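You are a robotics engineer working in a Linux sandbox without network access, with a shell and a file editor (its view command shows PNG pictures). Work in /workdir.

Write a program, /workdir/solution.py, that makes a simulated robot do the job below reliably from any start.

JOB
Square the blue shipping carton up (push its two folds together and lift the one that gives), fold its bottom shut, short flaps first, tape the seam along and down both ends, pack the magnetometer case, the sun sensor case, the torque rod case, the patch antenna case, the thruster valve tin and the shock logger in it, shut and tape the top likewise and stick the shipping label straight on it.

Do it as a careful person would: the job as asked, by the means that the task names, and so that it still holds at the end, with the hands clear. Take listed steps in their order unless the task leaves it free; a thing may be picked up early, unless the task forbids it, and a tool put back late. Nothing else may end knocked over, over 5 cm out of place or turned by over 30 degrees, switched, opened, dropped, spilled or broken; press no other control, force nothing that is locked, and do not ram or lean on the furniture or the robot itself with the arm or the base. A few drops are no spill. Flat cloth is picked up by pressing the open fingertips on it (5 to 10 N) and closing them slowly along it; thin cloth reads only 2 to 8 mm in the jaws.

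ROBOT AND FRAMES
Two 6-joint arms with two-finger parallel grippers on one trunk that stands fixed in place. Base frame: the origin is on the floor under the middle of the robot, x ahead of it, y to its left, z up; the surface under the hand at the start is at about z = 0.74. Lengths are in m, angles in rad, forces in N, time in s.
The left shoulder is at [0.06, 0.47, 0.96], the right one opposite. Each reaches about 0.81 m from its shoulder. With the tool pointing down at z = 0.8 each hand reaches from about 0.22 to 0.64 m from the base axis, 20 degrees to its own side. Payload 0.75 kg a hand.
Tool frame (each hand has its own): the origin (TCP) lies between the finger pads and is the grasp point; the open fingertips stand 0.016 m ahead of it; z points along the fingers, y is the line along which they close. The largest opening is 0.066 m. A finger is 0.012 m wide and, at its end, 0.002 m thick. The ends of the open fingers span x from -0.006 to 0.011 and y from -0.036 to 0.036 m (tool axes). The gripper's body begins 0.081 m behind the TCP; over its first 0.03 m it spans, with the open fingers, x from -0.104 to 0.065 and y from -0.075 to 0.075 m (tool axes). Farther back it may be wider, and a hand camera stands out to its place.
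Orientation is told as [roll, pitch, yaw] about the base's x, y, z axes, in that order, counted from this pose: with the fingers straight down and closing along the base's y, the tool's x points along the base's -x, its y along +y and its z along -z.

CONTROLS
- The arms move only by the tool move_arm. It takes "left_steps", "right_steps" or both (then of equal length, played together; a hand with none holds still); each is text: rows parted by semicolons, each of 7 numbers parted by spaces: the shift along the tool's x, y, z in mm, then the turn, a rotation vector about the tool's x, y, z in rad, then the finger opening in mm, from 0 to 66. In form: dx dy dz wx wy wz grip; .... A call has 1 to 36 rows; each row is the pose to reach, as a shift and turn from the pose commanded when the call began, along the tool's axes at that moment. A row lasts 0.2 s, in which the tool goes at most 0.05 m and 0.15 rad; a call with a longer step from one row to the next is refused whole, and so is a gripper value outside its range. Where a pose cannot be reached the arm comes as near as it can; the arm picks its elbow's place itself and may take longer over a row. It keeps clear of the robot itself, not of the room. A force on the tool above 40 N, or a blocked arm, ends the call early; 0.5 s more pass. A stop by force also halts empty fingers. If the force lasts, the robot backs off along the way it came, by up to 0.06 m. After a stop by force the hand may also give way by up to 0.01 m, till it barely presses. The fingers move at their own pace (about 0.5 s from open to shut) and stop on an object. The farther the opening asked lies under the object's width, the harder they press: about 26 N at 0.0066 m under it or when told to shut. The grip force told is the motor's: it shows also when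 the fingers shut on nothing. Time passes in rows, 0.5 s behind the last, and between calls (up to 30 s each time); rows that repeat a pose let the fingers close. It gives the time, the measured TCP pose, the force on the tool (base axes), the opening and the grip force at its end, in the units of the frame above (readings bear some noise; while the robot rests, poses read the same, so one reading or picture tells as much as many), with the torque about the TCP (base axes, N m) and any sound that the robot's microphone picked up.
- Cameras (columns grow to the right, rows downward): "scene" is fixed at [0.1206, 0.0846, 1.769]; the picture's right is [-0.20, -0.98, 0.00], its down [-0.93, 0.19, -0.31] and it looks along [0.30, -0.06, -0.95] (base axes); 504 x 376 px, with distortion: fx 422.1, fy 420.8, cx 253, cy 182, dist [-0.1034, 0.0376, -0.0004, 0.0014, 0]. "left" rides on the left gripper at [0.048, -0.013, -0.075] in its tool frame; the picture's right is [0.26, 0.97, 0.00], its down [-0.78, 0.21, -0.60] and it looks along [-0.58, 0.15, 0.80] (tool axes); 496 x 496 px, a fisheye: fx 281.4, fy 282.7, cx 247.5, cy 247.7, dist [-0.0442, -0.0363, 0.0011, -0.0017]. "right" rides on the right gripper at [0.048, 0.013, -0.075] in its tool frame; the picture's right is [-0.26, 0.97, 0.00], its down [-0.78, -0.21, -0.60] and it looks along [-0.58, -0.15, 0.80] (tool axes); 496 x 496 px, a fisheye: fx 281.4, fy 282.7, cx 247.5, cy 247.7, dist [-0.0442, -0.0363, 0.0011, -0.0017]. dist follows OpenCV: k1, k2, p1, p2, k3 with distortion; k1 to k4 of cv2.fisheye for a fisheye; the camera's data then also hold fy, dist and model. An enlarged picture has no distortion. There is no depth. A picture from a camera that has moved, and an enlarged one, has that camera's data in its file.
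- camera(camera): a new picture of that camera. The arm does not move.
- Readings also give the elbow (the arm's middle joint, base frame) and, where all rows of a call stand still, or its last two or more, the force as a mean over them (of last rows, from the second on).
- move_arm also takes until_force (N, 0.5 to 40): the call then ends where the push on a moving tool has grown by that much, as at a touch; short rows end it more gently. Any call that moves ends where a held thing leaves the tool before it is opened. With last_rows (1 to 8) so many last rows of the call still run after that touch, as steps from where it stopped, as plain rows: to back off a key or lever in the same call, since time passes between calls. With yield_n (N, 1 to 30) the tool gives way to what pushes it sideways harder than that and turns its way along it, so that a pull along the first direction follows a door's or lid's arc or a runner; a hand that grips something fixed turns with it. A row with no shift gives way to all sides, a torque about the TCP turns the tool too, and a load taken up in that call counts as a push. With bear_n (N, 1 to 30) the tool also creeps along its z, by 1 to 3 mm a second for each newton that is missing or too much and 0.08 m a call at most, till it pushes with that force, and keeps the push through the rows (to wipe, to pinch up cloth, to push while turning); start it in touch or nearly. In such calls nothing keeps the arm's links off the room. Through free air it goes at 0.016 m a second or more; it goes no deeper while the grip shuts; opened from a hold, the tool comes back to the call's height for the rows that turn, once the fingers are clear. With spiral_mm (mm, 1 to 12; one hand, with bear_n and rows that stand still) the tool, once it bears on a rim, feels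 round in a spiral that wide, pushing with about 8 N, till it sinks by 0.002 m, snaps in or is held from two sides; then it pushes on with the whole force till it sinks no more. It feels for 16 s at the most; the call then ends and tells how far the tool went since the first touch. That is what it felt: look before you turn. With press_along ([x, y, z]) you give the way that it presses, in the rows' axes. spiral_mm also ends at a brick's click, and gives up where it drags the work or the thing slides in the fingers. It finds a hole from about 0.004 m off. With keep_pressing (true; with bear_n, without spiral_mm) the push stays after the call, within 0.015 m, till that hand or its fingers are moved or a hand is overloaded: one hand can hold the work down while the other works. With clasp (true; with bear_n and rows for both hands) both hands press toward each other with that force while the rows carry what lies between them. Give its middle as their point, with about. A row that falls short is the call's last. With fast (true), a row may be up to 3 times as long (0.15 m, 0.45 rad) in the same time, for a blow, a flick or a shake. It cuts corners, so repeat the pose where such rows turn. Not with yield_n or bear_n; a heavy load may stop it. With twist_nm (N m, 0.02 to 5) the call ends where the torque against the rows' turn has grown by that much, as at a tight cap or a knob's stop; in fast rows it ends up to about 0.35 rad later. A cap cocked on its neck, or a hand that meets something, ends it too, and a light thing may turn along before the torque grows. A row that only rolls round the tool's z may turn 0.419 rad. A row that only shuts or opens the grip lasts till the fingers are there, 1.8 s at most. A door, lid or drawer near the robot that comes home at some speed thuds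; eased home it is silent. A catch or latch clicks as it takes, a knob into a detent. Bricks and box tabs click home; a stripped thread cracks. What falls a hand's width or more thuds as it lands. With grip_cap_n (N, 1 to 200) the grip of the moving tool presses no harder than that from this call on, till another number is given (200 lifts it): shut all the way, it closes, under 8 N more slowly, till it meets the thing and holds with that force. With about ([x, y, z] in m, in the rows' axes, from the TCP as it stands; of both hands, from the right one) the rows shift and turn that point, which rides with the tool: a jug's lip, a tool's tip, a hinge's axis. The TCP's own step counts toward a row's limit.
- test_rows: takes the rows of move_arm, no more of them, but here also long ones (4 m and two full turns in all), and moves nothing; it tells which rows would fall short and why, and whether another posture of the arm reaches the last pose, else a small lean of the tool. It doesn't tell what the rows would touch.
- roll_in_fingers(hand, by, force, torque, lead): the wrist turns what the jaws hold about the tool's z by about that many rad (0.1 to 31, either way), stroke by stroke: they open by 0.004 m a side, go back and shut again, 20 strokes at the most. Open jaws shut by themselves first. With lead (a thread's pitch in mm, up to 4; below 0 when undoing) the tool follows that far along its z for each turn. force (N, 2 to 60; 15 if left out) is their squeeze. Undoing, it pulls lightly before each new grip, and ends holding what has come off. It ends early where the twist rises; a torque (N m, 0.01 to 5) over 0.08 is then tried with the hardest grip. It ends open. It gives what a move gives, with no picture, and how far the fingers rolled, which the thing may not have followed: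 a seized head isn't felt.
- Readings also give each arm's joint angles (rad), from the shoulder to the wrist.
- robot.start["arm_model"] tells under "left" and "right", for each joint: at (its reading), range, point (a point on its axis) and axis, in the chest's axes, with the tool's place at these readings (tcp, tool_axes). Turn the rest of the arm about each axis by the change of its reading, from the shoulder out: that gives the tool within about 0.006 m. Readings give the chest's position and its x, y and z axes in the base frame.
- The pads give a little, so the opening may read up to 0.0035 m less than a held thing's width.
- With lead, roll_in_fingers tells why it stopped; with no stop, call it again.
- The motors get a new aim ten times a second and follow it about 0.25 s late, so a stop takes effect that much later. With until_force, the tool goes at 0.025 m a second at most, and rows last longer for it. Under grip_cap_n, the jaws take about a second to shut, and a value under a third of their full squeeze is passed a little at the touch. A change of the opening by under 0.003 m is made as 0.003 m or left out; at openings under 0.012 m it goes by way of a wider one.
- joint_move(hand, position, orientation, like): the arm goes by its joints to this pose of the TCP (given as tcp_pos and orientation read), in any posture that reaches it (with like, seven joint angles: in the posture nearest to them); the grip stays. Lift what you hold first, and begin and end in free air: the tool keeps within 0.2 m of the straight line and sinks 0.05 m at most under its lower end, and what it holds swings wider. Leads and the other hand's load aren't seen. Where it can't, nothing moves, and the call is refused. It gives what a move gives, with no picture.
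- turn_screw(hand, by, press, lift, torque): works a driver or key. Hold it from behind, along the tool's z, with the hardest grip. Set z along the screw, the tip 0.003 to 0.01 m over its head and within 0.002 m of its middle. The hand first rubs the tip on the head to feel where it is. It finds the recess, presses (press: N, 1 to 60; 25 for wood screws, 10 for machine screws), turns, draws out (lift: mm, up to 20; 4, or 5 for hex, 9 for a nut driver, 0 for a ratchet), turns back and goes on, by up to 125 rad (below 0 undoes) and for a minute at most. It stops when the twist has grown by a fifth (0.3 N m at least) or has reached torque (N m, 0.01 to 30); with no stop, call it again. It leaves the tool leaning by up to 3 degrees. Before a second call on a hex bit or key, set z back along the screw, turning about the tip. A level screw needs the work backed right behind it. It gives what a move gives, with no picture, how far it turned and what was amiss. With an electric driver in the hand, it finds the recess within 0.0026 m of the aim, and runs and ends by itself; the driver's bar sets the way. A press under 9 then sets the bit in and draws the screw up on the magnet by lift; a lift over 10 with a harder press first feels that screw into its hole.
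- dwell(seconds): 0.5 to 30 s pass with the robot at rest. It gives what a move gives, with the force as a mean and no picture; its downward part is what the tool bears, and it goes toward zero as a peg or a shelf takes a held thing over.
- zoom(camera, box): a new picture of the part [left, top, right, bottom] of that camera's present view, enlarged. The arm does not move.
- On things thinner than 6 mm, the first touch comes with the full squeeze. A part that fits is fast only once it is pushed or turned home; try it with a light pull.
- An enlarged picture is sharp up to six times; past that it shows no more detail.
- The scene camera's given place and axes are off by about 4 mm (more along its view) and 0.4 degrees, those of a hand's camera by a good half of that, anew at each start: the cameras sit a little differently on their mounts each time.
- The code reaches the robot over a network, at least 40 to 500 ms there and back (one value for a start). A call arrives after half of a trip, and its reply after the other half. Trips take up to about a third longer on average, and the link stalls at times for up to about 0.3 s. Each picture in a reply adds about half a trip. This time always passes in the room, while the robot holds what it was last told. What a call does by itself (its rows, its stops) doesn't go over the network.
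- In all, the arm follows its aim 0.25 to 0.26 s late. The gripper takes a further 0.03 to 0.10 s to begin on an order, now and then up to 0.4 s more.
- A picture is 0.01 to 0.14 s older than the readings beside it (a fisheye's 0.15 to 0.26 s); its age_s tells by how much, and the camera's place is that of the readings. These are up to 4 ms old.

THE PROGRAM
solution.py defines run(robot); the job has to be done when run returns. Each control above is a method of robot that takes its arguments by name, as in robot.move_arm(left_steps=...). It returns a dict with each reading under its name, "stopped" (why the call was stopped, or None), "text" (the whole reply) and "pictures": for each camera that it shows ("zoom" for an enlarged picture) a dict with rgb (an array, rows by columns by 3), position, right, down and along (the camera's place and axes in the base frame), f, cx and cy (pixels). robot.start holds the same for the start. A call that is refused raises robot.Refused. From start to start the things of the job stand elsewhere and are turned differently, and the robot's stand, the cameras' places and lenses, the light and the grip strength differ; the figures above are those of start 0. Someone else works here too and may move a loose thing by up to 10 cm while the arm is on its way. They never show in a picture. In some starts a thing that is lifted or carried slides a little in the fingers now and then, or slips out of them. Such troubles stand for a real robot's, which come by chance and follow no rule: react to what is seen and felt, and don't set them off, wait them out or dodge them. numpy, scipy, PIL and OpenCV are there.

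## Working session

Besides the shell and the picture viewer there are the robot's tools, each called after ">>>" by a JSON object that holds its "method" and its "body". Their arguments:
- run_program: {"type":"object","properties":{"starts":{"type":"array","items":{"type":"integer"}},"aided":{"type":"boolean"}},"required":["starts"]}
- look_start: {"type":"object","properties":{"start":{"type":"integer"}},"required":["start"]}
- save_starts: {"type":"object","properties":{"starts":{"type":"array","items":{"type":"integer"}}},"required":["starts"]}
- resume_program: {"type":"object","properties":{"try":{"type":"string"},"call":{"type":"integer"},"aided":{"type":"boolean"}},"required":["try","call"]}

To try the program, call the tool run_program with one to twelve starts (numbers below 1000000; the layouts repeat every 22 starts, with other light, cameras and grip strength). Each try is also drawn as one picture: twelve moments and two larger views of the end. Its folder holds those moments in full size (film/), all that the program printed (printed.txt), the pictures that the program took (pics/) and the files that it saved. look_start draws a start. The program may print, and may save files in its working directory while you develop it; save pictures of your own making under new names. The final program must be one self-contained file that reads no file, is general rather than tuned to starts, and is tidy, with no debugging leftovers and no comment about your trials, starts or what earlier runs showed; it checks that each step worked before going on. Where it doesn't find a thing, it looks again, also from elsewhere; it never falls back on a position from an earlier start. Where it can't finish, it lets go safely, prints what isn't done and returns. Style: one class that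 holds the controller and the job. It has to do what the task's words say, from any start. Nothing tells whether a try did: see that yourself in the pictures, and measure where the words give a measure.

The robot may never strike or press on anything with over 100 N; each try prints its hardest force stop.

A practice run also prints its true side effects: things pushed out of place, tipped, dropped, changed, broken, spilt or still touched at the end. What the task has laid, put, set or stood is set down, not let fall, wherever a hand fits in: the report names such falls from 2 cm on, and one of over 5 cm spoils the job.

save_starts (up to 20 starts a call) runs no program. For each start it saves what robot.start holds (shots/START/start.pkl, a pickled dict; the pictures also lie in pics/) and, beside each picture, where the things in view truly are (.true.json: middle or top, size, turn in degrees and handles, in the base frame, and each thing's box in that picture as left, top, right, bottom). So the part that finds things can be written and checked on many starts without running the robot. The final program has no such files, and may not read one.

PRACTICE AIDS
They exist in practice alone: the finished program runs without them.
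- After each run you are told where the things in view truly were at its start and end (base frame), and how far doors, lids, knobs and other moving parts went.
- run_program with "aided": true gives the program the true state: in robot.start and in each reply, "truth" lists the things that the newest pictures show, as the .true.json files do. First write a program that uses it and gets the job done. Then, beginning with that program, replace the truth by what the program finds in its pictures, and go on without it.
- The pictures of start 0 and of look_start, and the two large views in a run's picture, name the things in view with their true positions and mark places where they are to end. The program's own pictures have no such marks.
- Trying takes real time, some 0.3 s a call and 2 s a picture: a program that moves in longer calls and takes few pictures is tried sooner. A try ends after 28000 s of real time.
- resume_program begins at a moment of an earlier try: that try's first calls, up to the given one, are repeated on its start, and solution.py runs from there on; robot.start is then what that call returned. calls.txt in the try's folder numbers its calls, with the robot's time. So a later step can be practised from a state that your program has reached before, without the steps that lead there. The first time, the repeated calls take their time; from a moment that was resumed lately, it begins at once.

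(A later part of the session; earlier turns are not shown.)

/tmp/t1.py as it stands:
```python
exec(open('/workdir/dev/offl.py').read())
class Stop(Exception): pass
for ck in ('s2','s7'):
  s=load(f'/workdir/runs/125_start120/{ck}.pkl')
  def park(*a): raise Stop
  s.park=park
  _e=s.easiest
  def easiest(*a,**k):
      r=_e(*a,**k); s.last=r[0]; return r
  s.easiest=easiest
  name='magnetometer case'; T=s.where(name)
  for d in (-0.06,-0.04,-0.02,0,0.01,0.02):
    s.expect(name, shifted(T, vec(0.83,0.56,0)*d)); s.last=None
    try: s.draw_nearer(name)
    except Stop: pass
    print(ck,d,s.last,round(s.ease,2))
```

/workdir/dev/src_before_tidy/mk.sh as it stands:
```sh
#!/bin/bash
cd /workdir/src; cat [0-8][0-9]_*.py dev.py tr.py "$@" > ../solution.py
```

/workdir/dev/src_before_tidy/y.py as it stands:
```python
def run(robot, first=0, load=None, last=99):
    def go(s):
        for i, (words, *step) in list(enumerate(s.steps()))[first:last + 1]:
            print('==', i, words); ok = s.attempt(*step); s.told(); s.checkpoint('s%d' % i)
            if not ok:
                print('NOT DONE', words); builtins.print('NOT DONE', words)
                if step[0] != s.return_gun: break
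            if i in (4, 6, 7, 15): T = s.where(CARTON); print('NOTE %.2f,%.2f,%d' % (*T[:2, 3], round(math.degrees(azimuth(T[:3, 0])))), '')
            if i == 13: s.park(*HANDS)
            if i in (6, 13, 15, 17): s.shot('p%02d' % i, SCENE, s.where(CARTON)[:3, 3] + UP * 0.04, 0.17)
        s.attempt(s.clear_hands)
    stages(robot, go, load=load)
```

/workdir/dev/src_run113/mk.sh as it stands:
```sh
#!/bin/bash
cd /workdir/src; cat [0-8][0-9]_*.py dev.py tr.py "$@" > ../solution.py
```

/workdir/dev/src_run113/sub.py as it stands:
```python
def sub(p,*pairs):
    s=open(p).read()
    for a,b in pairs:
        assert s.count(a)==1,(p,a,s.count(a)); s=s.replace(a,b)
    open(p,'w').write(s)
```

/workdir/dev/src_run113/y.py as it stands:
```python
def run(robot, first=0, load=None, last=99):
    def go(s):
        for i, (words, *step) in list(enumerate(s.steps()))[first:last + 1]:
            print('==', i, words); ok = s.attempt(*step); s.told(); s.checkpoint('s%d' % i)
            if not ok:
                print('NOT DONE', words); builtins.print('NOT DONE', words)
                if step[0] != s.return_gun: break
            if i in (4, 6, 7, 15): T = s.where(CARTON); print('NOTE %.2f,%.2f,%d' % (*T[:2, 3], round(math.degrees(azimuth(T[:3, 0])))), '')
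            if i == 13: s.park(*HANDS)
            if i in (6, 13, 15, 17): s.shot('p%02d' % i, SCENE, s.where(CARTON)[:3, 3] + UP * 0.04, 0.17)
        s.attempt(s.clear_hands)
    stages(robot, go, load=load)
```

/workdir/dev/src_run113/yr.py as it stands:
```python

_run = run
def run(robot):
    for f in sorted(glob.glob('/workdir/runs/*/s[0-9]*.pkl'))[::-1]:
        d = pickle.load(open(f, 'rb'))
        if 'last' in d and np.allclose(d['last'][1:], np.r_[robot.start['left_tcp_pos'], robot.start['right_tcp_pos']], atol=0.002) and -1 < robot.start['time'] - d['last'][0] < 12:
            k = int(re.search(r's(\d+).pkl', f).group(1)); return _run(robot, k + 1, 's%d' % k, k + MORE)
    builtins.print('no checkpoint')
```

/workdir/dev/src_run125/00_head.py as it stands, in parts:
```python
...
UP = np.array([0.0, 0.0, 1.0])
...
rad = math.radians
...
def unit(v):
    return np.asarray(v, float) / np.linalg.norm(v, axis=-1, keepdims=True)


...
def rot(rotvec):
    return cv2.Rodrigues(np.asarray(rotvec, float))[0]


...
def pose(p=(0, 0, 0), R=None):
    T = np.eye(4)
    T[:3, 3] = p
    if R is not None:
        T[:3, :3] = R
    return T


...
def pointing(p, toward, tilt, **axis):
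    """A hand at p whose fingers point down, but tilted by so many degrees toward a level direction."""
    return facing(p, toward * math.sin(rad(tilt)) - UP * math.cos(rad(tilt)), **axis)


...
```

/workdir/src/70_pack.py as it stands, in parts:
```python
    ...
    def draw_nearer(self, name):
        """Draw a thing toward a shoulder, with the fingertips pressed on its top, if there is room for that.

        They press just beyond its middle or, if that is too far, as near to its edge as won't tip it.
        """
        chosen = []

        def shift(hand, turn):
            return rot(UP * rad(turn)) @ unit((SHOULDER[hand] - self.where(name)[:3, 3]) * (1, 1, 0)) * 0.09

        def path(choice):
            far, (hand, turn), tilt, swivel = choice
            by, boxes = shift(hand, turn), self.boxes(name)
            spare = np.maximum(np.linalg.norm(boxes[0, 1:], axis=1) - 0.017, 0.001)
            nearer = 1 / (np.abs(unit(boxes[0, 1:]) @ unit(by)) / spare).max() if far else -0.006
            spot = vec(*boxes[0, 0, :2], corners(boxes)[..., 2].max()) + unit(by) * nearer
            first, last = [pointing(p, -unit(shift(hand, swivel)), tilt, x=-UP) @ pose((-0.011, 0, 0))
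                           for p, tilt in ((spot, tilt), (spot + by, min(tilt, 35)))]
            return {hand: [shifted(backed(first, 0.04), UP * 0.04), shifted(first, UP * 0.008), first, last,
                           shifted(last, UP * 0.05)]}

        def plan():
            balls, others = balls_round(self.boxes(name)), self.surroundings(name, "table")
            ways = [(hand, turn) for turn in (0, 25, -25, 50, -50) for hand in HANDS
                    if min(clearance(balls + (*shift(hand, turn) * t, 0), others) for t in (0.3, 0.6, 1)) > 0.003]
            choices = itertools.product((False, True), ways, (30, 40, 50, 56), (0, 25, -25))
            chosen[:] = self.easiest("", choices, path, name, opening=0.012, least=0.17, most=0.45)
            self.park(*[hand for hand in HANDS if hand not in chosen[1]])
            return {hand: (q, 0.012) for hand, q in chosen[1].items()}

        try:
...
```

```bash
cd /workdir/src; cat > /tmp/e.py <<'EOF'
from sub import sub
sub('70_pack.py',
("""        They press just beyond its middle or, if that is too far, as near to its edge as won't tip it.
""", """        They press just beyond its middle or, if that is too far, as near to its edge as won't tip it. A hand that has
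        to lean far is shut and rolled, so that the rubber still touches.
"""),
("far, (hand, turn), tilt, swivel = choice", "far, (hand, turn), (tilt, roll), swivel = choice"),
("""            first, last = [pointing(p, -unit(shift(hand, swivel)), tilt, x=-UP) @ pose((-0.011, 0, 0))
""", """            corner = pose(R=rot(UP * rad(roll))) @ pose((-0.011, 0, 0))
            first, last = [pointing(p, -unit(shift(hand, swivel)), tilt, x=-UP) @ corner
"""),
("""            choices = itertools.product((False, True), ways, (30, 40, 50, 56), (0, 25, -25))
""", """            leans = (30, 0), (40, 0), (48, 65), (48, -65), (55, 65), (55, -65)
            choices = itertools.product((False, True), ways, leans, (0, 25, -25))
"""),
("""            return {hand: (q, 0.012) for hand, q in chosen[1].items()}
""", """            return {hand: (q, 0 if chosen[0][2][1] else 0.012) for hand, q in chosen[1].items()}
"""))
EOF
PYTHONPATH=. python3 /tmp/e.py; time python3 /tmp/t1.py; sed -n '/def approach/,/^    def [a-z_]*(/p' 40_seeing.py; grep -n "def arm_balls" -A22 05_shapes.py; grep -n "^PALM\|^RAIL\|def finger_balls" -A3 05_shapes.py
```

```text
s2 -0.06 (False, ('right', 0), (40, 0), 0) 0.45
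s2 -0.04 (False, ('right', 0), (48, 65), 0) 0.45
s2 -0.02 (True, ('right', 0), (48, 65), 0) 0.45
s2 0 (True, ('right', 25), (55, 65), 0) 0.33
s2 0.01 (True, ('right', 50), (55, -65), 0) 0.19
s2 0.02 None 0.17
s7 -0.06 (False, ('right', 0), (40, 0), 0) 0.45
s7 -0.04 (False, ('right', 0), (48, 65), 0) 0.45
s7 -0.02 (True, ('right', 0), (48, 65), 0) 0.45
s7 0 (True, ('right', 25), (55, 65), 0) 0.32
s7 0.01 (True, ('right', 50), (55, -65), 0) 0.18
s7 0.02 None 0.17
    def approach(self, name, plan):
        """Bring hands near a thing, as plan() gives their joint angles and openings, and see that it is still there."""
        for _ in range(4):
            goals = plan()
            for hand, (q, opening) in goals.items():
                self.travel(hand, q, opening)
            before = self.where(name)
            self.loosen(name, 0.004, 0.03)
            seen = [self.see(name, hand, 0.01) for hand in goals]
            if (any(seen) or self.see(name, SCENE, 0.01)) and not self.has_moved(name, before):
                return
            self.park(*goals)
            self.check_place(name, surely=True)
        raise Failed(f"the {name} isn't where it was seen")

    def has_moved(self, name, before, by=0.014):
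72:def arm_balls(hand, q, opening, *held):
73-    """The fingers, the rest of the gripper, what it holds, and the arm."""
74-    T, (shoulder, _, elbow, wrist, _, _), _ = chain(hand, q)
75-    near = np.vstack([finger_balls(opening), PALM, *held])
76-    links = np.vstack([np.linspace(shoulder, elbow, 7), np.linspace(elbow, wrist, 9)])
77-    return np.vstack([np.c_[apply(T, near[:, :3]), near[:, 3]], np.c_[links, [0.06] * 8 + [0.04] * 8]])
78-
79-
80-# The carton's frame lies in its middle, x along its length and z toward the flaps that are worked on. Its sides are
81-# counted from the long one at -y, anticlockwise. Flaps are at 0 when straight and at 90 degrees when shut.
82-CARD, LENGTH, WIDTH, FLAP = 0.0035, 0.24, 0.17, 0.0855
83-HINGE, NOTCH = (0.0505, 0.047), (0.0024, 0.004)  # of long and short flaps: their creases' height, the cut at each end
84-SQUARE, TOP, FLOOR = rad(90), HINGE[0] + CARD / 2, CARD / 2 - HINGE[1]
85-UPPER_FLAPS = slice(1, None, 3)
86-ASTRIDE, CLASP = 0.036, 0.06  # the openings with which the fingers span a fold and hold the carton
87-
88-# Places (x, y, yaw) to choose from for the carton: across between the hands, and aslant for the tape gun's stroke.
89-ACROSS = [(x, y, yaw) for x, yaw in ((0, 90), (0.03, 90), (0, 105), (0, 75), (0.07, 90))
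90-          for y in (0, -0.04, 0.04, -0.08, -0.12, -0.16)]
91-ASLANT = [(x, y, yaw)
92-          for x, yaw in ((0, 145), (0, 135), (0.03, 135), (0.03, 145), (-0.025, 145), (0.03, 125), (0.06, 130))
93-          for y in (-0.1, -0.13, -0.07, -0.16, -0.19)]
94-
60:RAIL = corners(box((0, 0, -0.107), (0.035, 0.148, 0.021)))[0]
61:PALM = np.vstack([np.c_[RAIL, [0.001] * 8],
62-                  beads(*[((x, -0.063, -0.107), (x, 0.063, -0.107), 0.012) for x in (-0.007, 0.007)],
63-                        ((0, 0, -0.135), (0, 0, -0.2), 0.037), ((-0.04, 0, -0.145), (-0.084, 0, -0.13), 0.029),
64-                        ((0.055, -0.016, -0.102), (0.055, 0.016, -0.102), 0.014))])
--
67:def finger_balls(opening):
68-    finger = FINGER + (0, opening / 2, 0, 0)
69-    return np.vstack([finger, finger * (1, -1, 1, 1)])
70-
real	0m2.851s
user	0m2.953s
sys	0m0.056s
```

```bash
cd /workdir/src; echo "MORE = 1" > /tmp/m.py; ./mk.sh y.py yr.py /tmp/m.py; grep checkpoint /workdir/runs/125_start120/log.txt
```

```text
checkpoint s0 call 18
checkpoint s1 call 44
checkpoint s2 call 91
checkpoint s3 call 132
checkpoint s4 call 150
checkpoint s5 call 255
checkpoint s6 call 266
checkpoint s7 call 325
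checkpoint s8 call 333
```

>>> {"method": "resume_program", "body": {"try": "125_start120", "call": 44}}

```text
start 120: the program ran to its end; ended at 222 s after 65 calls; force stops 0; side effects: none; picture: runs/132_start120/film.png
truly, at the start (base frame, m): blue shipping carton middle [0.355, -0.074, 0.742], turned -84.0 degrees; magnetometer case middle [0.652, -0.114, 0.754], turned -83.0 degrees; blue shipping carton inside top [0.311, -0.079, 0.828], turned -84.0 degrees; sun sensor case middle [0.372, 0.159, 0.753], turned -116.0 degrees; torque rod case middle [0.545, 0.074, 0.754], turned -58.0 degrees; patch antenna case middle [0.473, 0.323, 0.751], turned 87.0 degrees; thruster valve tin middle [0.65, 0.142, 0.756], turned 45.0 degrees; shock logger middle [0.539, 0.188, 0.75], turned -88.0 degrees; shipping label middle [0.681, -0.489, 0.815], turned -106.0 degrees; blue shipping carton back wall middle [0.374, -0.243, 0.752], turned to 178.0 degrees (shut 90.0, open 0.0); blue shipping carton back bottom flap middle [0.28, -0.253, 0.752], turned to 0.0 degrees (shut 90.0, open 0.0); blue shipping carton front bottom flap middle [0.262, -0.084, 0.742], turned to 0.0 degrees (shut 90.0, open 0.0); blue shipping carton left wall middle [0.352, -0.039, 0.749], turned to 2.0 degrees (shut 90.0, open 0.0); blue shipping carton left bottom flap middle [0.262, -0.049, 0.749], turned to 0.0 degrees (shut 90.0, open 0.0); blue shipping carton back top flap middle [0.467, -0.233, 0.752], turned to 0.0 degrees (shut 90.0, open 0.0); blue shipping carton front top flap middle [0.449, -0.064, 0.742], turned to 0.0 degrees (shut 90.0, open 0.0)
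truly, at the end (base frame, m): magnetometer case middle [0.565, -0.164, 0.754], turned -85.0 degrees; blue shipping carton inside top [0.311, -0.079, 0.828], turned -84.0 degrees; sun sensor case middle [0.364, 0.245, 0.753], turned 144.0 degrees; torque rod case middle [0.587, 0.392, 0.754], turned -5.0 degrees; patch antenna case middle [0.473, 0.323, 0.751], turned 87.0 degrees; thruster valve tin middle [0.65, 0.142, 0.756], turned 45.0 degrees; shock logger middle [0.539, 0.188, 0.75], turned -88.0 degrees; shipping label middle [0.681, -0.489, 0.815], turned -106.0 degrees
truly, parts that move: blue shipping carton back wall turns from 90 (shut) to 0 (open) degrees: 178 at the start, 178 to 178 on the way, 178 at the end; blue shipping carton back bottom flap turns from 90 (shut) to 0 (open) degrees: 0 at the start, 0 to 0 on the way, 0 at the end; blue shipping carton front bottom flap turns from 90 (shut) to 0 (open) degrees: 0 at the start, 0 to 0 on the way, 0 at the end; blue shipping carton left wall turns from 90 (shut) to 0 (open) degrees: 2 at the start, 2 to 2 on the way, 2 at the end; blue shipping carton left bottom flap turns from 90 (shut) to 0 (open) degrees: 0 at the start, 0 to 0 on the way, 0 at the end; blue shipping carton back top flap turns from 90 (shut) to 0 (open) degrees: 0 at the start, 0 to 0 on the way, 0 at the end; blue shipping carton front top flap turns from 90 (shut) to 0 (open) degrees: 0 at the start, 0 to 0 on the way, 0 at the end; blue shipping carton left top flap turns from 90 (shut) to 0 (open) degrees: 0 at the start, 0 to 0 on the way, 0 at the end
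```

```bash
cd /workdir/runs/132_start120; cut -c1-200 log.txt | tail -50
```

```text
   why ['T', 0.05, 0] right 
   why ['T', 0.05, -12] right 
   why ['T', 0.05, -12] right 
   why ['T', 0.05, -12] right 
  [48] fit magnetometer right 0.88 [ 0.651 -0.109  0.754] 96.9  [ 1.3 -0.2  0.3 -2.2 -0.6  4.2]
[49] t=81 mv | l [0.148 0.611 1.042] e[-2 -1 -1] F[1 1 0] g66.0 | r [ 0.663 -0.101  0.786] e[0 0 2] F[-8 -5  2] g12.2
[51] t=92 mv | l [0.148 0.611 1.043] e[-2 -2 -1] F[0 0 0] g66.0 | r [ 0.587 -0.146  0.824] e[0 2 0] F[ 2  0 -2] g12.2
  [53] fit magnetometer scene 0.00 [ 0.574 -0.156  0.754] 96.9  
  [55] fit magnetometer scene 0.87 [ 0.682 -0.054  0.754] 93.2  
  [58] fit magnetometer right 0.97 [ 0.682 -0.054  0.754] 93.0  [ 1.4 -0.2  0.2 -2.2 -0.6  4.2]
[59] t=110 mv | l [0.148 0.611 1.043] e[-2 -2 -1] F[0 1 0] g66.0 | r [ 0.683 -0.073  0.782] e[1 0 2] F[-8 -4  2] g0.0/18
[61] t=120 mv | l [0.148 0.611 1.043] e[-2 -2 -1] F[1 1 0] g66.0 | r [ 0.638 -0.15   0.821] e[ 1 -1  0] F[ 2  1 -3] g0.0/17
  [63] fit magnetometer scene 0.83 [ 0.64  -0.12   0.754] 92.4  
  [66] fit magnetometer right 0.87 [ 0.641 -0.117  0.754] 91.6  [ 1.3 -0.3  0.3 -2.2 -0.5  4.2]
[67] t=137 mv | l [0.148 0.611 1.043] e[-2 -2 -1] F[0 0 0] g66.0 | r [ 0.655 -0.108  0.786] e[2 2 3] F[-9 -5  2] g12.1
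[69] t=148 mv | l [0.148 0.611 1.043] e[-2 -2 -1] F[-1  0  0] g66.0 | r [ 0.577 -0.154  0.825] e[0 3 1] F[ 0  0 -4] g12.1
  [71] fit magnetometer scene 0.57 [ 0.564 -0.163  0.754] 95.4  
  easiest take the magnetometer case ['T', 0.05, 0] {'r': (0.71, [0.6, 0.8, 1.1, -0.1, 1.1, -1.0])}
  easiest take the sun sensor case ['T', 0.045, 0] {'l': (0.98, [-0.8, 0.4, 1.7, 0.0, 1.0, -1.9])}
  [74] fit sun left 1.00 [0.372 0.161 0.753] 64.0  [ 0.   0.5 -0.2  2.7  1.8  0.5]
[75] t=163 mv | l [0.373 0.162 0.756] e[0 1 0] F[ 1 -1  2] g63.1 | r [ 0.149 -0.61   1.042] e[-2  1 -1] F[ 2 -2  1] g12.1
[76] t=165 mv | l [0.37  0.163 0.742] e[-2  3 -1] F[-3  2  2] g63.1 | r [ 0.149 -0.61   1.042] e[-2  1 -1] F[ 2 -2  0] g12.1
[78] t=168 mv | l [0.374 0.161 0.803] e[ 1  1 -1] F[ 0  0 -4] g44.0/24 | r [ 0.149 -0.61   1.042] e[-2  1 -1] F[ 1 -1  0] g12.1
  easiest set down the sun sensor case [[0.36, 0.25, 0.753], 4.534] {'l': (1.0, [-0.6, 0.3, 2.0, 0.0, 0.8, 0.0])}
[80] t=174 mv | l [0.36  0.251 0.762] e[ 0  1 -1] F[ 0 -1  2] g44.0/24 | r [ 0.149 -0.609  1.042] e[-2  2 -1] F[ 1 -2  0] g12.1
[81] t=175 mv | l [0.36  0.251 0.756] e[0 1 0] F[ 1 -1  2] g44.0/24 | r [ 0.149 -0.609  1.042] e[-2  2 -1] F[ 1 -1  0] g12.1
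[82] t=176 mv | l [0.36  0.251 0.748] e[ 0  1 -1] F[ 0 -1  1] g44.0/24 | r [ 0.148 -0.609  1.042] e[-2  2 -1] F[ 2 -1  0] g12.1
[83] t=177 mv | l [0.36  0.251 0.742] e[ 0  1 -1] F[ 0 -1  2] g44.0/24 | r [ 0.148 -0.609  1.042] e[-2  2 -1] F[ 1 -1  0] g12.1
[85] t=180 mv | l [0.359 0.252 0.761] e[-1  2 -2] F[-2  1 -4] g57.1 | r [ 0.148 -0.609  1.042] e[-2  2 -1] F[ 1 -1  0] g12.1
  LIKE 87 carton left 0.00
[88] t=183 mv | l [0.361 0.251 0.812] e[ 1  1 -1] F[-1  1 -4] g57.1 | r [ 0.148 -0.609  1.042] e[-2  2 -1] F[ 0 -2  1] g12.1
  [90] fit sun scene 1.00 [0.363 0.246 0.753] -36.7  
  easiest take the torque rod case ['T', 0.028, -12] {'l': (0.66, [-0.8, 0.8, 1.0, 0.2, 1.0, 0.2])}
  [93] fit torque left 0.59 [0.549 0.074 0.754] 122.7  [-0.  -0.2 -0.3  2.5  1.8  0.4]
[94] t=199 mv | l [0.547 0.074 0.765] e[ 1 -1  2] F[-8  7  2] g46.1 | r [ 0.148 -0.609  1.042] e[-2  2 -1] F[ 0 -2  0] g12.1
[95] t=200 mv | l [0.549 0.073 0.754] e[ 2 -2  5] F[-11   9   5] g46.2 | r [ 0.148 -0.609  1.042] e[-2  2 -1] F[ 1 -1  0] g12.1
[97] t=204 mv | l [0.538 0.077 0.805] e[-2  1 -5] F[ 4 -4 -4] g28.9/24 | r [ 0.148 -0.609  1.043] e[-2  2 -1] F[ 0 -1  0] g12.1
  easiest set down the torque rod case [[0.585, 0.4, 0.754], 0.911] {'l': (0.99, [-0.2, 0.6, 1.5, 0.3, 0.9, -0.3])}
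[99] t=209 mv | l [0.585 0.4   0.77 ] e[0 0 0] F[-7  1  0] g28.9/24 | r [ 0.148 -0.609  1.043] e[-2  2 -1] F[ 1 -1  0] g12.1
[100] t=210 mv | l [0.589 0.399 0.766] e[ 4 -1  3] F[1 0 1] g28.9/24 | r [ 0.148 -0.609  1.043] e[-2  2 -1] F[0 0 0] g12.1
[101] t=211 mv | l [0.587 0.401 0.757] e[2 1 1] F[-1 -1  1] g28.7/24 | r [ 0.148 -0.609  1.043] e[-2  2  0] F[ 0 -1  0] g12.1
[102] t=212 mv | l [0.587 0.401 0.751] e[2 1 1] F[-1  0  1] g28.7/23 | r [ 0.148 -0.609  1.043] e[-2  2  0] F[ 0  0 -1] g12.1
[104] t=215 mv | l [0.585 0.401 0.769] e[ 0  1 -1] F[-2  0 -4] g41.8 | r [ 0.148 -0.609  1.043] e[-2  2  0] F[0 0 0] g12.1
  LIKE 106 carton left 0.00
[107] t=218 mv | l [0.577 0.394 0.817] e[-1  0 -2] F[ 4 -1 -3] g41.8 | r [ 0.148 -0.609  1.043] e[-2  2  0] F[ 0 -1  0] g12.1
  [109] fit torque scene 0.90 [0.584 0.394 0.754] 175.8  
 truth None 
checkpoint s2 call 109
 truth None 
[109] t=222 end | l [0.152 0.611 1.043] e[1 0 0] F[2 3 3] g41.8 | r [ 0.148 -0.609  1.043] e[-2  2  0] F[ 0 -1  0] g12.1
```

```bash
cd /workdir/src; cat dryall.sh; ./mk.sh y.py; cp ../solution.py /tmp/sol_copy.py; time SOL=/tmp/sol_copy.py N=8 ./dryall.sh 4 10 12 2>&1 | tail -20
```

```text
#!/bin/bash
# dryall.sh [starts]: last lines of dry runs
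for s in ${@:-0 1 2 3 4 5 6 7 8 9 10 11 12 13 14 15 16 17 18 19 20 21}; do echo $s; done | OMP_NUM_THREADS=1 OPENBLAS_NUM_THREADS=1 xargs -P2 -I{} sh -c '/workdir/src/dry.py {} > /tmp/dry/out{}.txt 2>&1'
for s in ${@:-0 1 2 3 4 5 6 7 8 9 10 11 12 13 14 15 16 17 18 19 20 21}; do echo "$s: $(grep '^==' /tmp/dry/out$s.txt | tail -1) $(grep -h 'Mishap\|Failed\|Error\|JUMP\|^NOTE' /tmp/dry/out$s.txt | head -${N:-3} | tr '\n' ' ') $(tail -1 /tmp/dry/out$s.txt | cut -c1-16)"; done
4: == 17 see that the label is straight NOTE 0.35,0.00,90  NOTE 0.32,-0.10,145  NOTE 0.38,0.04,90  NOTE 0.35,-0.10,145   dry end 4 1231.3
10: == 17 see that the label is straight NOTE 0.35,0.00,90  NOTE 0.35,-0.16,135  NOTE 0.35,0.00,90  NOTE 0.35,-0.10,145   dry end 10 1301.
12: == 17 see that the label is straight NOTE 0.35,0.00,90  NOTE 0.32,-0.10,145  NOTE 0.35,0.04,90  NOTE 0.35,-0.10,145   dry end 12 1235.
real	1m12.522s
user	1m48.257s
sys	0m0.687s
```

```bash
cd /workdir/src; cat 65_tape.py 80_job.py
```

```text
    # ------------------------------------------------------------ taping

    def see_held(self, name, hand, camera, spread):
        """Measure how a thing sits in a hand, from which it may be off by a spread in the hand's axes."""
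        T, before = self.at(hand), (self.state.copy(), self.doubt.copy())
        self.expect(name, T @ inverse(self.holds[name]))
        R, lever = T[:3, :3], self.where(name)[:3, 3] - backed(T, TIP)[:3, 3]
        effect = np.block([[R, np.cross(R.T, lever).T], [np.zeros((3, 3)), R]]) * spread
        self.doubt[PART[name], PART[name]] = effect @ effect.T
        self.held[hand] = []
        seen = self.see(name, camera, 0.012) or self.see(name, camera, 0.04)
        self.hold(hand, name, inverse(self.where(name)) @ self.at(hand))
        self.state, self.doubt = before
        return seen

    def slant(self):
        """By how many degrees the gun dips in a hand that points straight down."""
        return math.degrees(math.atan2(self.holds[GUN][0, 2], -self.holds[GUN][2, 2]))

    def on_nose(self, G, degrees):
        """The hand's pose with the gun in it tipped onto its nose, which draws back so as to take up no more room."""
        G = G @ pose((-0.057 * math.sin(rad(degrees)), 0, 0))
        return turned(G, G[:3, 1] * rad(degrees), apply(G, NOSE)) @ self.holds[GUN]

    def tipping(self, G):
        """The hand's poses while the gun, loose between the pads, turns from lying flat to how it is held."""
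        def poses(first):
            last = min(self.slant(), STEEP)
            return [backed(self.on_nose(G, degrees), TIP) for degrees in np.linspace(first, last, 7)]

        return [backed(pose(pads[:3, 3], hand[:3, :3]), -TIP) for pads, hand in zip(poses(0), poses(self.slant()))]

    def raising(self, G):
        """The hand's poses from there on until the gun hangs over its place: steeply, or it would slip round."""
        poses = [self.on_nose(G, degrees) for degrees in np.minimum(self.slant() + np.linspace(0, 16, 4), STEEP)]
        return poses + [shifted(poses[-1], UP * 0.03 - G[:3, 0] * 0.01)]

    def gun_spot(self, G):
        """The gun's pose, turned a little if the wrist's stop is in the way there, and joint angles over its handle."""
        def path(G):
            T = self.tipping(G)[0]
            return {RIGHT: [backed(T, 0.09), T, self.raising(G)[-1]]}

        choices = [turned(G, UP * rad(turn), (G @ GUN_GRASP)[:3, 3]) for turn in (0, 4, -4, 8, -8, 12, -12, 16, -16)]
        G, q = self.easiest("reach the tape gun", choices, path, GUN, "table", opening=0.04, most=0.4, laden=False)
        return G, q[RIGHT]

    def swing(self, goal):
        """Take the hand to a pose, turning the hanging gun round in free air near the right shoulder."""
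        start = self.aim(RIGHT)
        first, last = [azimuth(T[:3, 1]) + SQUARE for T in (start, goal)]

        def path(choice):
            place, pitch, way = choice
            hands = [upright(place, yaw) @ pitched(pitch) @ pose(R=GUN_HOLD[:3, :3])
                     for yaw in first + np.linspace(0, way * (way * (last - first) % (2 * math.pi)), 7)]
            near, far = [shifted(blend(end, T, 0.3), UP * 0.5 * (place[2] - end[2, 3]))
                         for end, T in ((start, hands[0]), (goal, hands[-1]))]
            return [near, *hands, far, goal]

        places = (0.38, -0.47, 1.01), (0.33, -0.5, 1.01), (0.4, -0.56, 1.01), (0.36, -0.45, 1.1)
        gap, best = self.room(RIGHT), (0, None)
        for choice in itertools.product(places, (72, 62), (1, -1)):
            ease = rehearse(RIGHT, [start, *path(choice)], gap, self.posture(RIGHT), best[0])[0]
            best = (ease * 1.05, choice) if ease > best[0] else best
        if best[0]:
            self.move({RIGHT: path(best[1])}, 0.1)
        else:
            self.travel(RIGHT, goal, near=self.posture(RIGHT), speed=0.1)

    def topple_gun(self):
        """Tip the gun, which a fall has left standing on its roll, over with the fingertips pressed on its top."""
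        G = self.where(GUN)
        back, top = unit(G[:3, 2] * (1, 1, 0)), apply(G, ROLL) + UP * 0.053

        def path(choice):
            turn, tilt, sign = choice
            out = rot(UP * rad(turn)) @ unit((top - SHOULDER[RIGHT]) * (1, 1, 0))
            stations = (-0.012, 0.06), (-0.012, 0.012), (-0.012, 0), (-0.072, -0.012), (-0.06, 0.06)
            return {RIGHT: [pointing(top + back * by + UP * up, out, tilt, x=out * sign) for by, up in stations]}

        choices = [(turn, tilt, sign) for tilt in (0, 20, 40) for turn in (0, 40, -40) for sign in (-1, 1)]
        choice, q = self.easiest("lay the tape gun flat", choices, path, GUN, opening=0, most=0.6)
        self.travel(RIGHT, q[RIGHT], 0)
        _, above, first, last, away = path(choice)[RIGHT]
        self.move({RIGHT: [above, *[self.pressing(RIGHT, H, -UP * 4) for H in (first, last)], away]}, 0.03)
        self.expect(GUN, shifted(G, -back * 0.07))
        self.fallen.add(GUN)
        self.park(RIGHT)
        self.check_place(GUN)
        if abs(self.where(GUN)[2, 2]) < 0.5:
            raise Failed("the tape gun doesn't lie flat")

    def grasp_handle(self, T, hold):
        """Shut the right hand on the gun's handle at a pose; hold is how the gun is going to sit in it."""
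        self.move({RIGHT: T}, 0.06)
        self.set_grip({RIGHT: 0})
        if abs(self.gap(RIGHT) - 0.022) > 0.004:
            raise Failed("the tape gun's handle isn't between the fingers")
        self.hold(RIGHT, GUN, hold)

    def bear_gun(self):
        """Make up for the gun's weight from now on."""
        self.load[RIGHT] = 0.3, apply(inverse(self.holds[GUN]), (0.02, -0.005, -0.005))

    def fetch_gun(self):
        """Lay the gun in its place, right side up: hung by the end of its handle, it can be laid to either side."""
        def path(choice):
            G, (sign, tilt, roll) = self.where(GUN), choice
            end, nose = apply(G, HANDLE_END), unit(G[:3, 0] * (1, 1, 0))
            out = (end - SHOULDER[RIGHT]) * (1, 1, 0)
            top = end + UP * 0.27 + unit(out) * (np.clip(np.linalg.norm(out), 0.27, 0.42) - np.linalg.norm(out))
            low, half, high = [backed(pointing(p, nose, tilt * share, y=G[:3, 1] * sign) @ rolled(roll * share), -TIP)
                               for p, share in ((end, 1), (end + UP * 0.13 + nose * 0.04, 0.5), (top, 0))]
            return {RIGHT: [backed(low, 0.09), low, half, high]}

        def plan():
            choices = [(sign, tilt, roll) for roll in (0, 15, -15) for sign in (1, -1)
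                       for tilt in (0, 20, -15, 40, -30)]
            chosen[:] = self.easiest("take the tape gun up", choices, path, GUN, "table", opening=0.044, most=0.5)
            return {RIGHT: (chosen[1][RIGHT], 0.044)}

        if abs(self.where(GUN)[2, 2]) < 0.5:
            self.topple_gun()
        chosen = []
        self.approach(GUN, plan)
        _, low, *up = path(chosen[0])[RIGHT]
        self.grasp_handle(low, backed(pointing(HANDLE_END, vec(1, 0, 0), DANGLING, y=(0, chosen[0][0], 0)), -TIP))
        self.move({RIGHT: up}, 0.05)
        self.bear_gun()
        self.put_gun_back()

    def take_gun(self):
        """Take the gun by its handle and tip it onto its nose, so that it hangs from the hand at a slant."""
        self.check_place(GUN)
        if self.gun_place is not None and self.has_moved(GUN, self.gun_place, 0.12) or self.where(GUN)[2, 2] < 0.5:
            self.fetch_gun()
        self.holds[GUN] = GUN_HOLD
        self.approach(GUN, lambda: {RIGHT: (self.gun_spot(self.where(GUN))[1], 0.04)})
        self.gun_place = self.where(GUN) if self.gun_place is None else self.gun_place
        G = self.gun_spot(self.where(GUN))[0]
        self.grasp_handle(self.tipping(G)[0], GUN_HOLD)
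        self.set_grip({RIGHT: 0}, grip_cap_n=10)
        self.move({RIGHT: self.tipping(G)}, 0.05, rest=2)
        self.set_grip({RIGHT: 0}, grip_cap_n=200)
        self.move({RIGHT: self.raising(G)[:-1]}, 0.05)
        self.bear_gun()
        self.move({RIGHT: self.raising(G)[-1]}, 0.05)
        self.see_gun()
        self.swing(self.stroke(self.where(CARTON))[0])

    def see_gun(self):
        """Measure how the gun sits in the hand, in which it may have slid or turned."""
        return self.see_held(GUN, RIGHT, RIGHT, vec(0.005, 0.001, 0.005, 0.03, 0.1, 0.03))

    def lift_gun(self):
        """Take the gun from wherever it is at the carton to where the stroke begins."""
        T = self.where(CARTON)
        along, across, height = apply(inverse(T) @ self.at(RIGHT) @ inverse(self.holds[GUN]), ROLLER)
        if abs(across) < 0.05:
            self.roll((along, max(height - TOP, 0.04), along * 200), (-0.165, 0.045, -10), speed=0.06)

    def return_gun(self):
        """See to it that the gun lies where it was first taken from, also after a fall."""
        def astray():
            return GUN in self.fallen or np.greater(apart(self.gun_place, self.where(GUN)), (0.04, rad(25))).any()

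        if self.holding[RIGHT]:
            self.put_gun_back()
        if astray():
            self.check_place(GUN)
            self.fetch_gun()
        if astray():
            raise Failed("the tape gun isn't in its place")

    def put_gun_back(self):
        """Set the held gun on its nose at its place, let it turn in the fingers till it lies flat, and let go."""
        G = self.gun_spot(self.gun_place)[0]
        self.swing(self.raising(G)[-1])
        self.see_gun()
        self.move({RIGHT: self.raising(G)[-2::-1]}, 0.04)
        if self.slant() < STEEP:
            self.set_grip({RIGHT: 0}, grip_cap_n=10)
        self.load[RIGHT] = NO_LOAD
        self.move({RIGHT: self.tipping(G)[::-1]}, 0.05, rest=2)
        self.let_go(RIGHT, 0.04)
        self.move({RIGHT: backed(self.aim(RIGHT), 0.09)})
        self.expect(GUN, G)
        self.holds[GUN] = GUN_HOLD
        self.park(RIGHT)
        self.check_place(GUN)

    def rolling(self, T, *points):
        """The hand's poses for the gun's roller to be at points (along the seam, over the top, lean of the gun)."""
        guns = [facing((along, 0, TOP + height), (0, 1, 0), x=(-math.sin(rad(lean)), 0, -math.cos(rad(lean))))
                for along, height, lean in points]
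        return [T @ gun @ pose(-ROLLER) @ self.holds[GUN] for gun in guns]

    def stroke(self, T):
        """The outline of the whole taping stroke, for planning."""
        return self.rolling(T, (-0.165, 0.03, -15), (-0.152, -0.045, -48), (-0.135, 0.012, -48), (-0.11, 0.03, -5),
                            (0, 0.012, 5), (0.126, 0.012, 28), (0.155, 0, 68), (0.135, -0.055, 68), (0.16, 0.07, 40))

    def seam_search(self, T):
        """The choices, their paths and the opening with which the left hand may hold the carton beside its seam."""
        return ([(along, turn) for turn in (10, 30, 50) for along in (0, 0.04)],
                lambda choice: {LEFT: [shifted(self.straddle(T), UP * 0.04), self.beside_seam(T, choice)]}, 0.04)

    def ease_of_taping(self, T, most=0.9):
        """How easy it is to fold the long flaps, take the gun and tape, with the carton at a pose."""
        at_gun = placed(inverse(self.where(GUN) @ GUN_GRASP) @ T, self.hull())
        most = min(most, clearance(np.vstack([finger_balls(0.04), PALM]), at_gun) / 0.035)
        return self.ease_of(([0], lambda _: {RIGHT: self.stroke(T)}, 0.02), self.long_flap_search(LEFT, T),
                            self.seam_search(T), self.long_flap_search(RIGHT, T), most=most)

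    def roll(self, *points, speed=0.025):
        """Lead the gun's roller through points. Tells whether tape was heard to come off the roll."""
        def reachable(along, height, lean):
            leans = lean * np.linspace(1, 0.6, 11)
            poses = self.rolling(self.where(CARTON), *[(along, height, less) for less in leans])
            return next((T for T in poses if spare_reach(RIGHT, T) > 0.012), poses[-1])

        self.heard.clear()
        if not self.move({RIGHT: [reachable(*point) for point in points]}, speed, rest=1):
            raise Failed("the tape gun was stopped")
        return "rip" in self.heard

    def press_roller(self, point, inward):
        """Step the roller from a point in the air into the card, until it trails its aim or pries the fingers open.

        Gives the point that is then aimed at.
        """
        def trails(aim):
            self.roll(aim)
            G = inverse(self.where(CARTON)) @ self.at(RIGHT) @ inverse(self.holds[GUN])
            return vec((aim[:2] - (apply(G, ROLLER) - UP * TOP)[::2]) @ inward[:2], self.gap(RIGHT))

        self.roll(point, speed=0.04)
        self.see_gun()
        free = trails(point + inward * 0.006)
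        for depth in np.arange(0.02, 0.052, 0.003):
            if (trails(point + inward * depth) - free > (0.009, 0.0004)).any():
                return point + inward * depth
        raise Failed("the tape gun doesn't meet the carton")

    def tape_stretch(self, point, inward, firmer, onward):
        """Set the roller on and roll it onward, again and harder if no tape is heard. Gives the aim at the end."""
        for aim in self.press_roller(point, inward) + np.outer(firmer + vec(0, 0.003, 0.006, 0.009), inward):
            if self.roll(aim, aim + onward, speed=0.02):
                return aim + onward
        raise Failed("the tape doesn't stick")

    def tape_wall(self, side, first, last, leans):
        """Tape an end wall from one height to another. The squarer the gun stands, the less it pries the fingers."""
        def path(lean):
            return {RIGHT: self.rolling(self.where(CARTON), (side * 0.155, first, lean), (side * 0.135, -0.058, lean))}

        try:
            lean = self.easiest("", leans, path, CARTON, least=0.39, most=0.4)[0]
        except Failed:
            lean = leans[-1]
        return self.tape_stretch(vec(side * 0.155, first, lean), vec(-side, 0, 0), 0.004, vec(0, last - first, 0))

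    def hold_beside_seam(self):
        """Take the left hand off the seam, and hold the carton down with it beside that."""
        T = self.where(CARTON)
        choice, q = self.easiest("hold the carton", *self.seam_search(T)[:2], CARTON, opening=0.04)
        H = self.beside_seam(T, choice)
        if self.at(LEFT)[2, 3] > H[2, 3] + 0.04:
            self.travel(LEFT, q[LEFT])
        self.move({LEFT: [shifted(self.straddle(T), UP * 0.04), (shifted(H, UP * 0.04), 0.04)]}, 0.1)
        self.move({LEFT: self.pressing(LEFT, H, -UP * 11)}, 0.04)

    def roll_off_top(self, height):
        """Roll along the rest of the seam and round its left end."""
        self.roll((0.06, height, 12), (0.126, height + 0.002, 28), (0.138, height + 0.016, 35), (0.157, 0.028, 50))

    def tear_off(self):
        """Draw the gun away, which parts the tape, and clear the top. Tells whether all of the seam is seen taped.

        The left hand looks at what the right arm hides from the scene camera.
        """
        self.roll((0.16, 0.07, 40), speed=0.06)
        self.move({LEFT: shifted(self.at(LEFT), UP * 0.06 - self.where(CARTON)[:3, 1] * 0.04)})
        self.park(LEFT)
        self.roll((0.05, 0.05, 20), (-0.165, 0.045, -10), speed=0.08)
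        self.see_carton([90] * 4, (48, 90, 48, 90))
        seam = apply(self.where(CARTON), [(u, 0, TOP) for u in np.linspace(-0.11, 0.11, 12)])
        unseen = seam[self.looks_like(TAPE, seam) < 0.5]
        if len(unseen) and self.look_from_above(LEFT, unseen.mean(0), 0.16, (0.5, 0)):
            unseen = unseen[self.looks_like(TAPE, unseen, LEFT) < 0.5]
            self.park(LEFT)
        return not len(unseen)

    def lay_tape(self):
        """Roll the tape up the right end wall, along the seam and down the left end wall."""
        landing, down = vec(-0.108, 0.034, -5), vec(0, -1, 0)
        along = self.tape_wall(-1, -0.042, 0.002, (-60, -56, -52, -48))[0]
        self.roll((along, 0.004, -45), (along, 0.03, -35), (-0.108, 0.034, -12))
        height = self.tape_stretch(landing, down, 0.006, vec(0.078, 0, 5))[1]
        self.hold_beside_seam()
        self.roll_off_top(height)
        along, height, _ = self.tape_wall(1, -0.005, -0.048, (82, 78, 74, 70, 66))
        self.roll((along, height, 60), (0.155, height, 50))
        for firmer in (0.007, 0.01, None):
            if self.tear_off():
                return
            if firmer:
                self.hold_beside_seam()
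                aim = self.press_roller(landing, down) + down * firmer
                self.roll(aim)
                self.roll_off_top(aim[1])
        raise Failed("the tape has a gap")

    # ------------------------------------------------------------ the job

    def shut_and_tape(self):
        """Fold the upper flaps, the short ones first, and tape them, going on from where they are seen to be."""
        half_done = [(a, 88, b, 88) for a, b in ((0, 0), (48, 48), (90, 48), (48, 90))]
        self.see_carton(self.flaps(), *half_done, (0, 0, 0, 0))
        if self.flaps()[1::2].min() < 76:
            self.fold_short_flaps()
        if self.flaps()[::2].max() < 20:
            self.slide_open(ASLANT, self.ease_of_taping)
        self.fold_long_flaps()
        self.take_gun()
        self.lay_tape()

    def turn_over(self):
        """Stand the carton on its taped bottom, where it is easy to pack."""
        if not self.lower_flaps:
            self.lower_flaps = SQUARE
            self.expect_carton(self.where(CARTON) @ rolled(180), (90, 0, 0, 0, 0))
        self.make_room()
        self.stand_up(self.ease_of_packing)

    def clear_hands(self):
        """Draw the hands back from what they touch, lay down what they hold, and park them."""
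        for hand in sorted(HANDS, key=lambda hand: bool(self.holding[hand])):
            name, T = self.holding[hand], self.at(hand)
            if not name and self.reading[hand + "_grip_force"] > 5:
                self.let_go(hand, self.gap(hand) + 0.015)
            path = [T, backed(T, 0.008), shifted(backed(T, 0.012), UP * 0.06)]
            if T[2, 3] < 1 and rehearse(hand, path, start=self.posture(hand))[0]:
                self.move({hand: path}, 0.06)
            if name == GUN:
                self.lift_gun()
                self.put_gun_back()
            elif name in ITEMS:
                self.put_aside(hand)
            self.park(hand)

    def attempt(self, step, *arguments):
        """Do a step. After a mishap, clear the hands and begin it anew. Tells whether it got done."""
        for again in range(4):
            try:
                if again:
                    self.clear_hands()
                step(*arguments)
                return True
            except (Failed, self.robot.Refused, LookupError, ValueError, cv2.error) as mishap:
                print(f"Mishap: {mishap}.")
        return False

    def steps(self):
        """The job, as (what it is in words, the step, its arguments)."""
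        return [("find the things", self.survey), ("check the arms by their cameras", self.calibrate),
                ("make room", self.make_room), ("square the carton up", self.square_up),
                ("stand it bottom up", self.stand_up), ("shut and tape its bottom", self.shut_and_tape),
                ("put the tape gun down", self.return_gun), ("turn the carton over", self.turn_over),
                *[("pack the " + name, self.pack, name) for name in ITEMS],
                ("shut and tape the top", self.shut_and_tape), ("put the tape gun back", self.return_gun),
                ("stick the label on", self.label), ("see that the label is straight", self.check_label)]

    def do_job(self):
        """Do the steps in their order, up to one that fails; a tape gun that is astray doesn't hold up the rest."""
        undone, stuck = [], False
        for words, step, *arguments in self.steps():
            if stuck or not self.attempt(step, *arguments):
                undone.append(words)
                stuck = stuck or step != self.return_gun
        if self.holding[RIGHT] == LABEL:
            self.attempt(self.return_label)
        self.attempt(self.clear_hands)
        print(f"Not done: {'; '.join(undone)}." if undone else "The carton is packed, taped and labelled.")


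def run(robot):
    Packer(robot).do_job()
```

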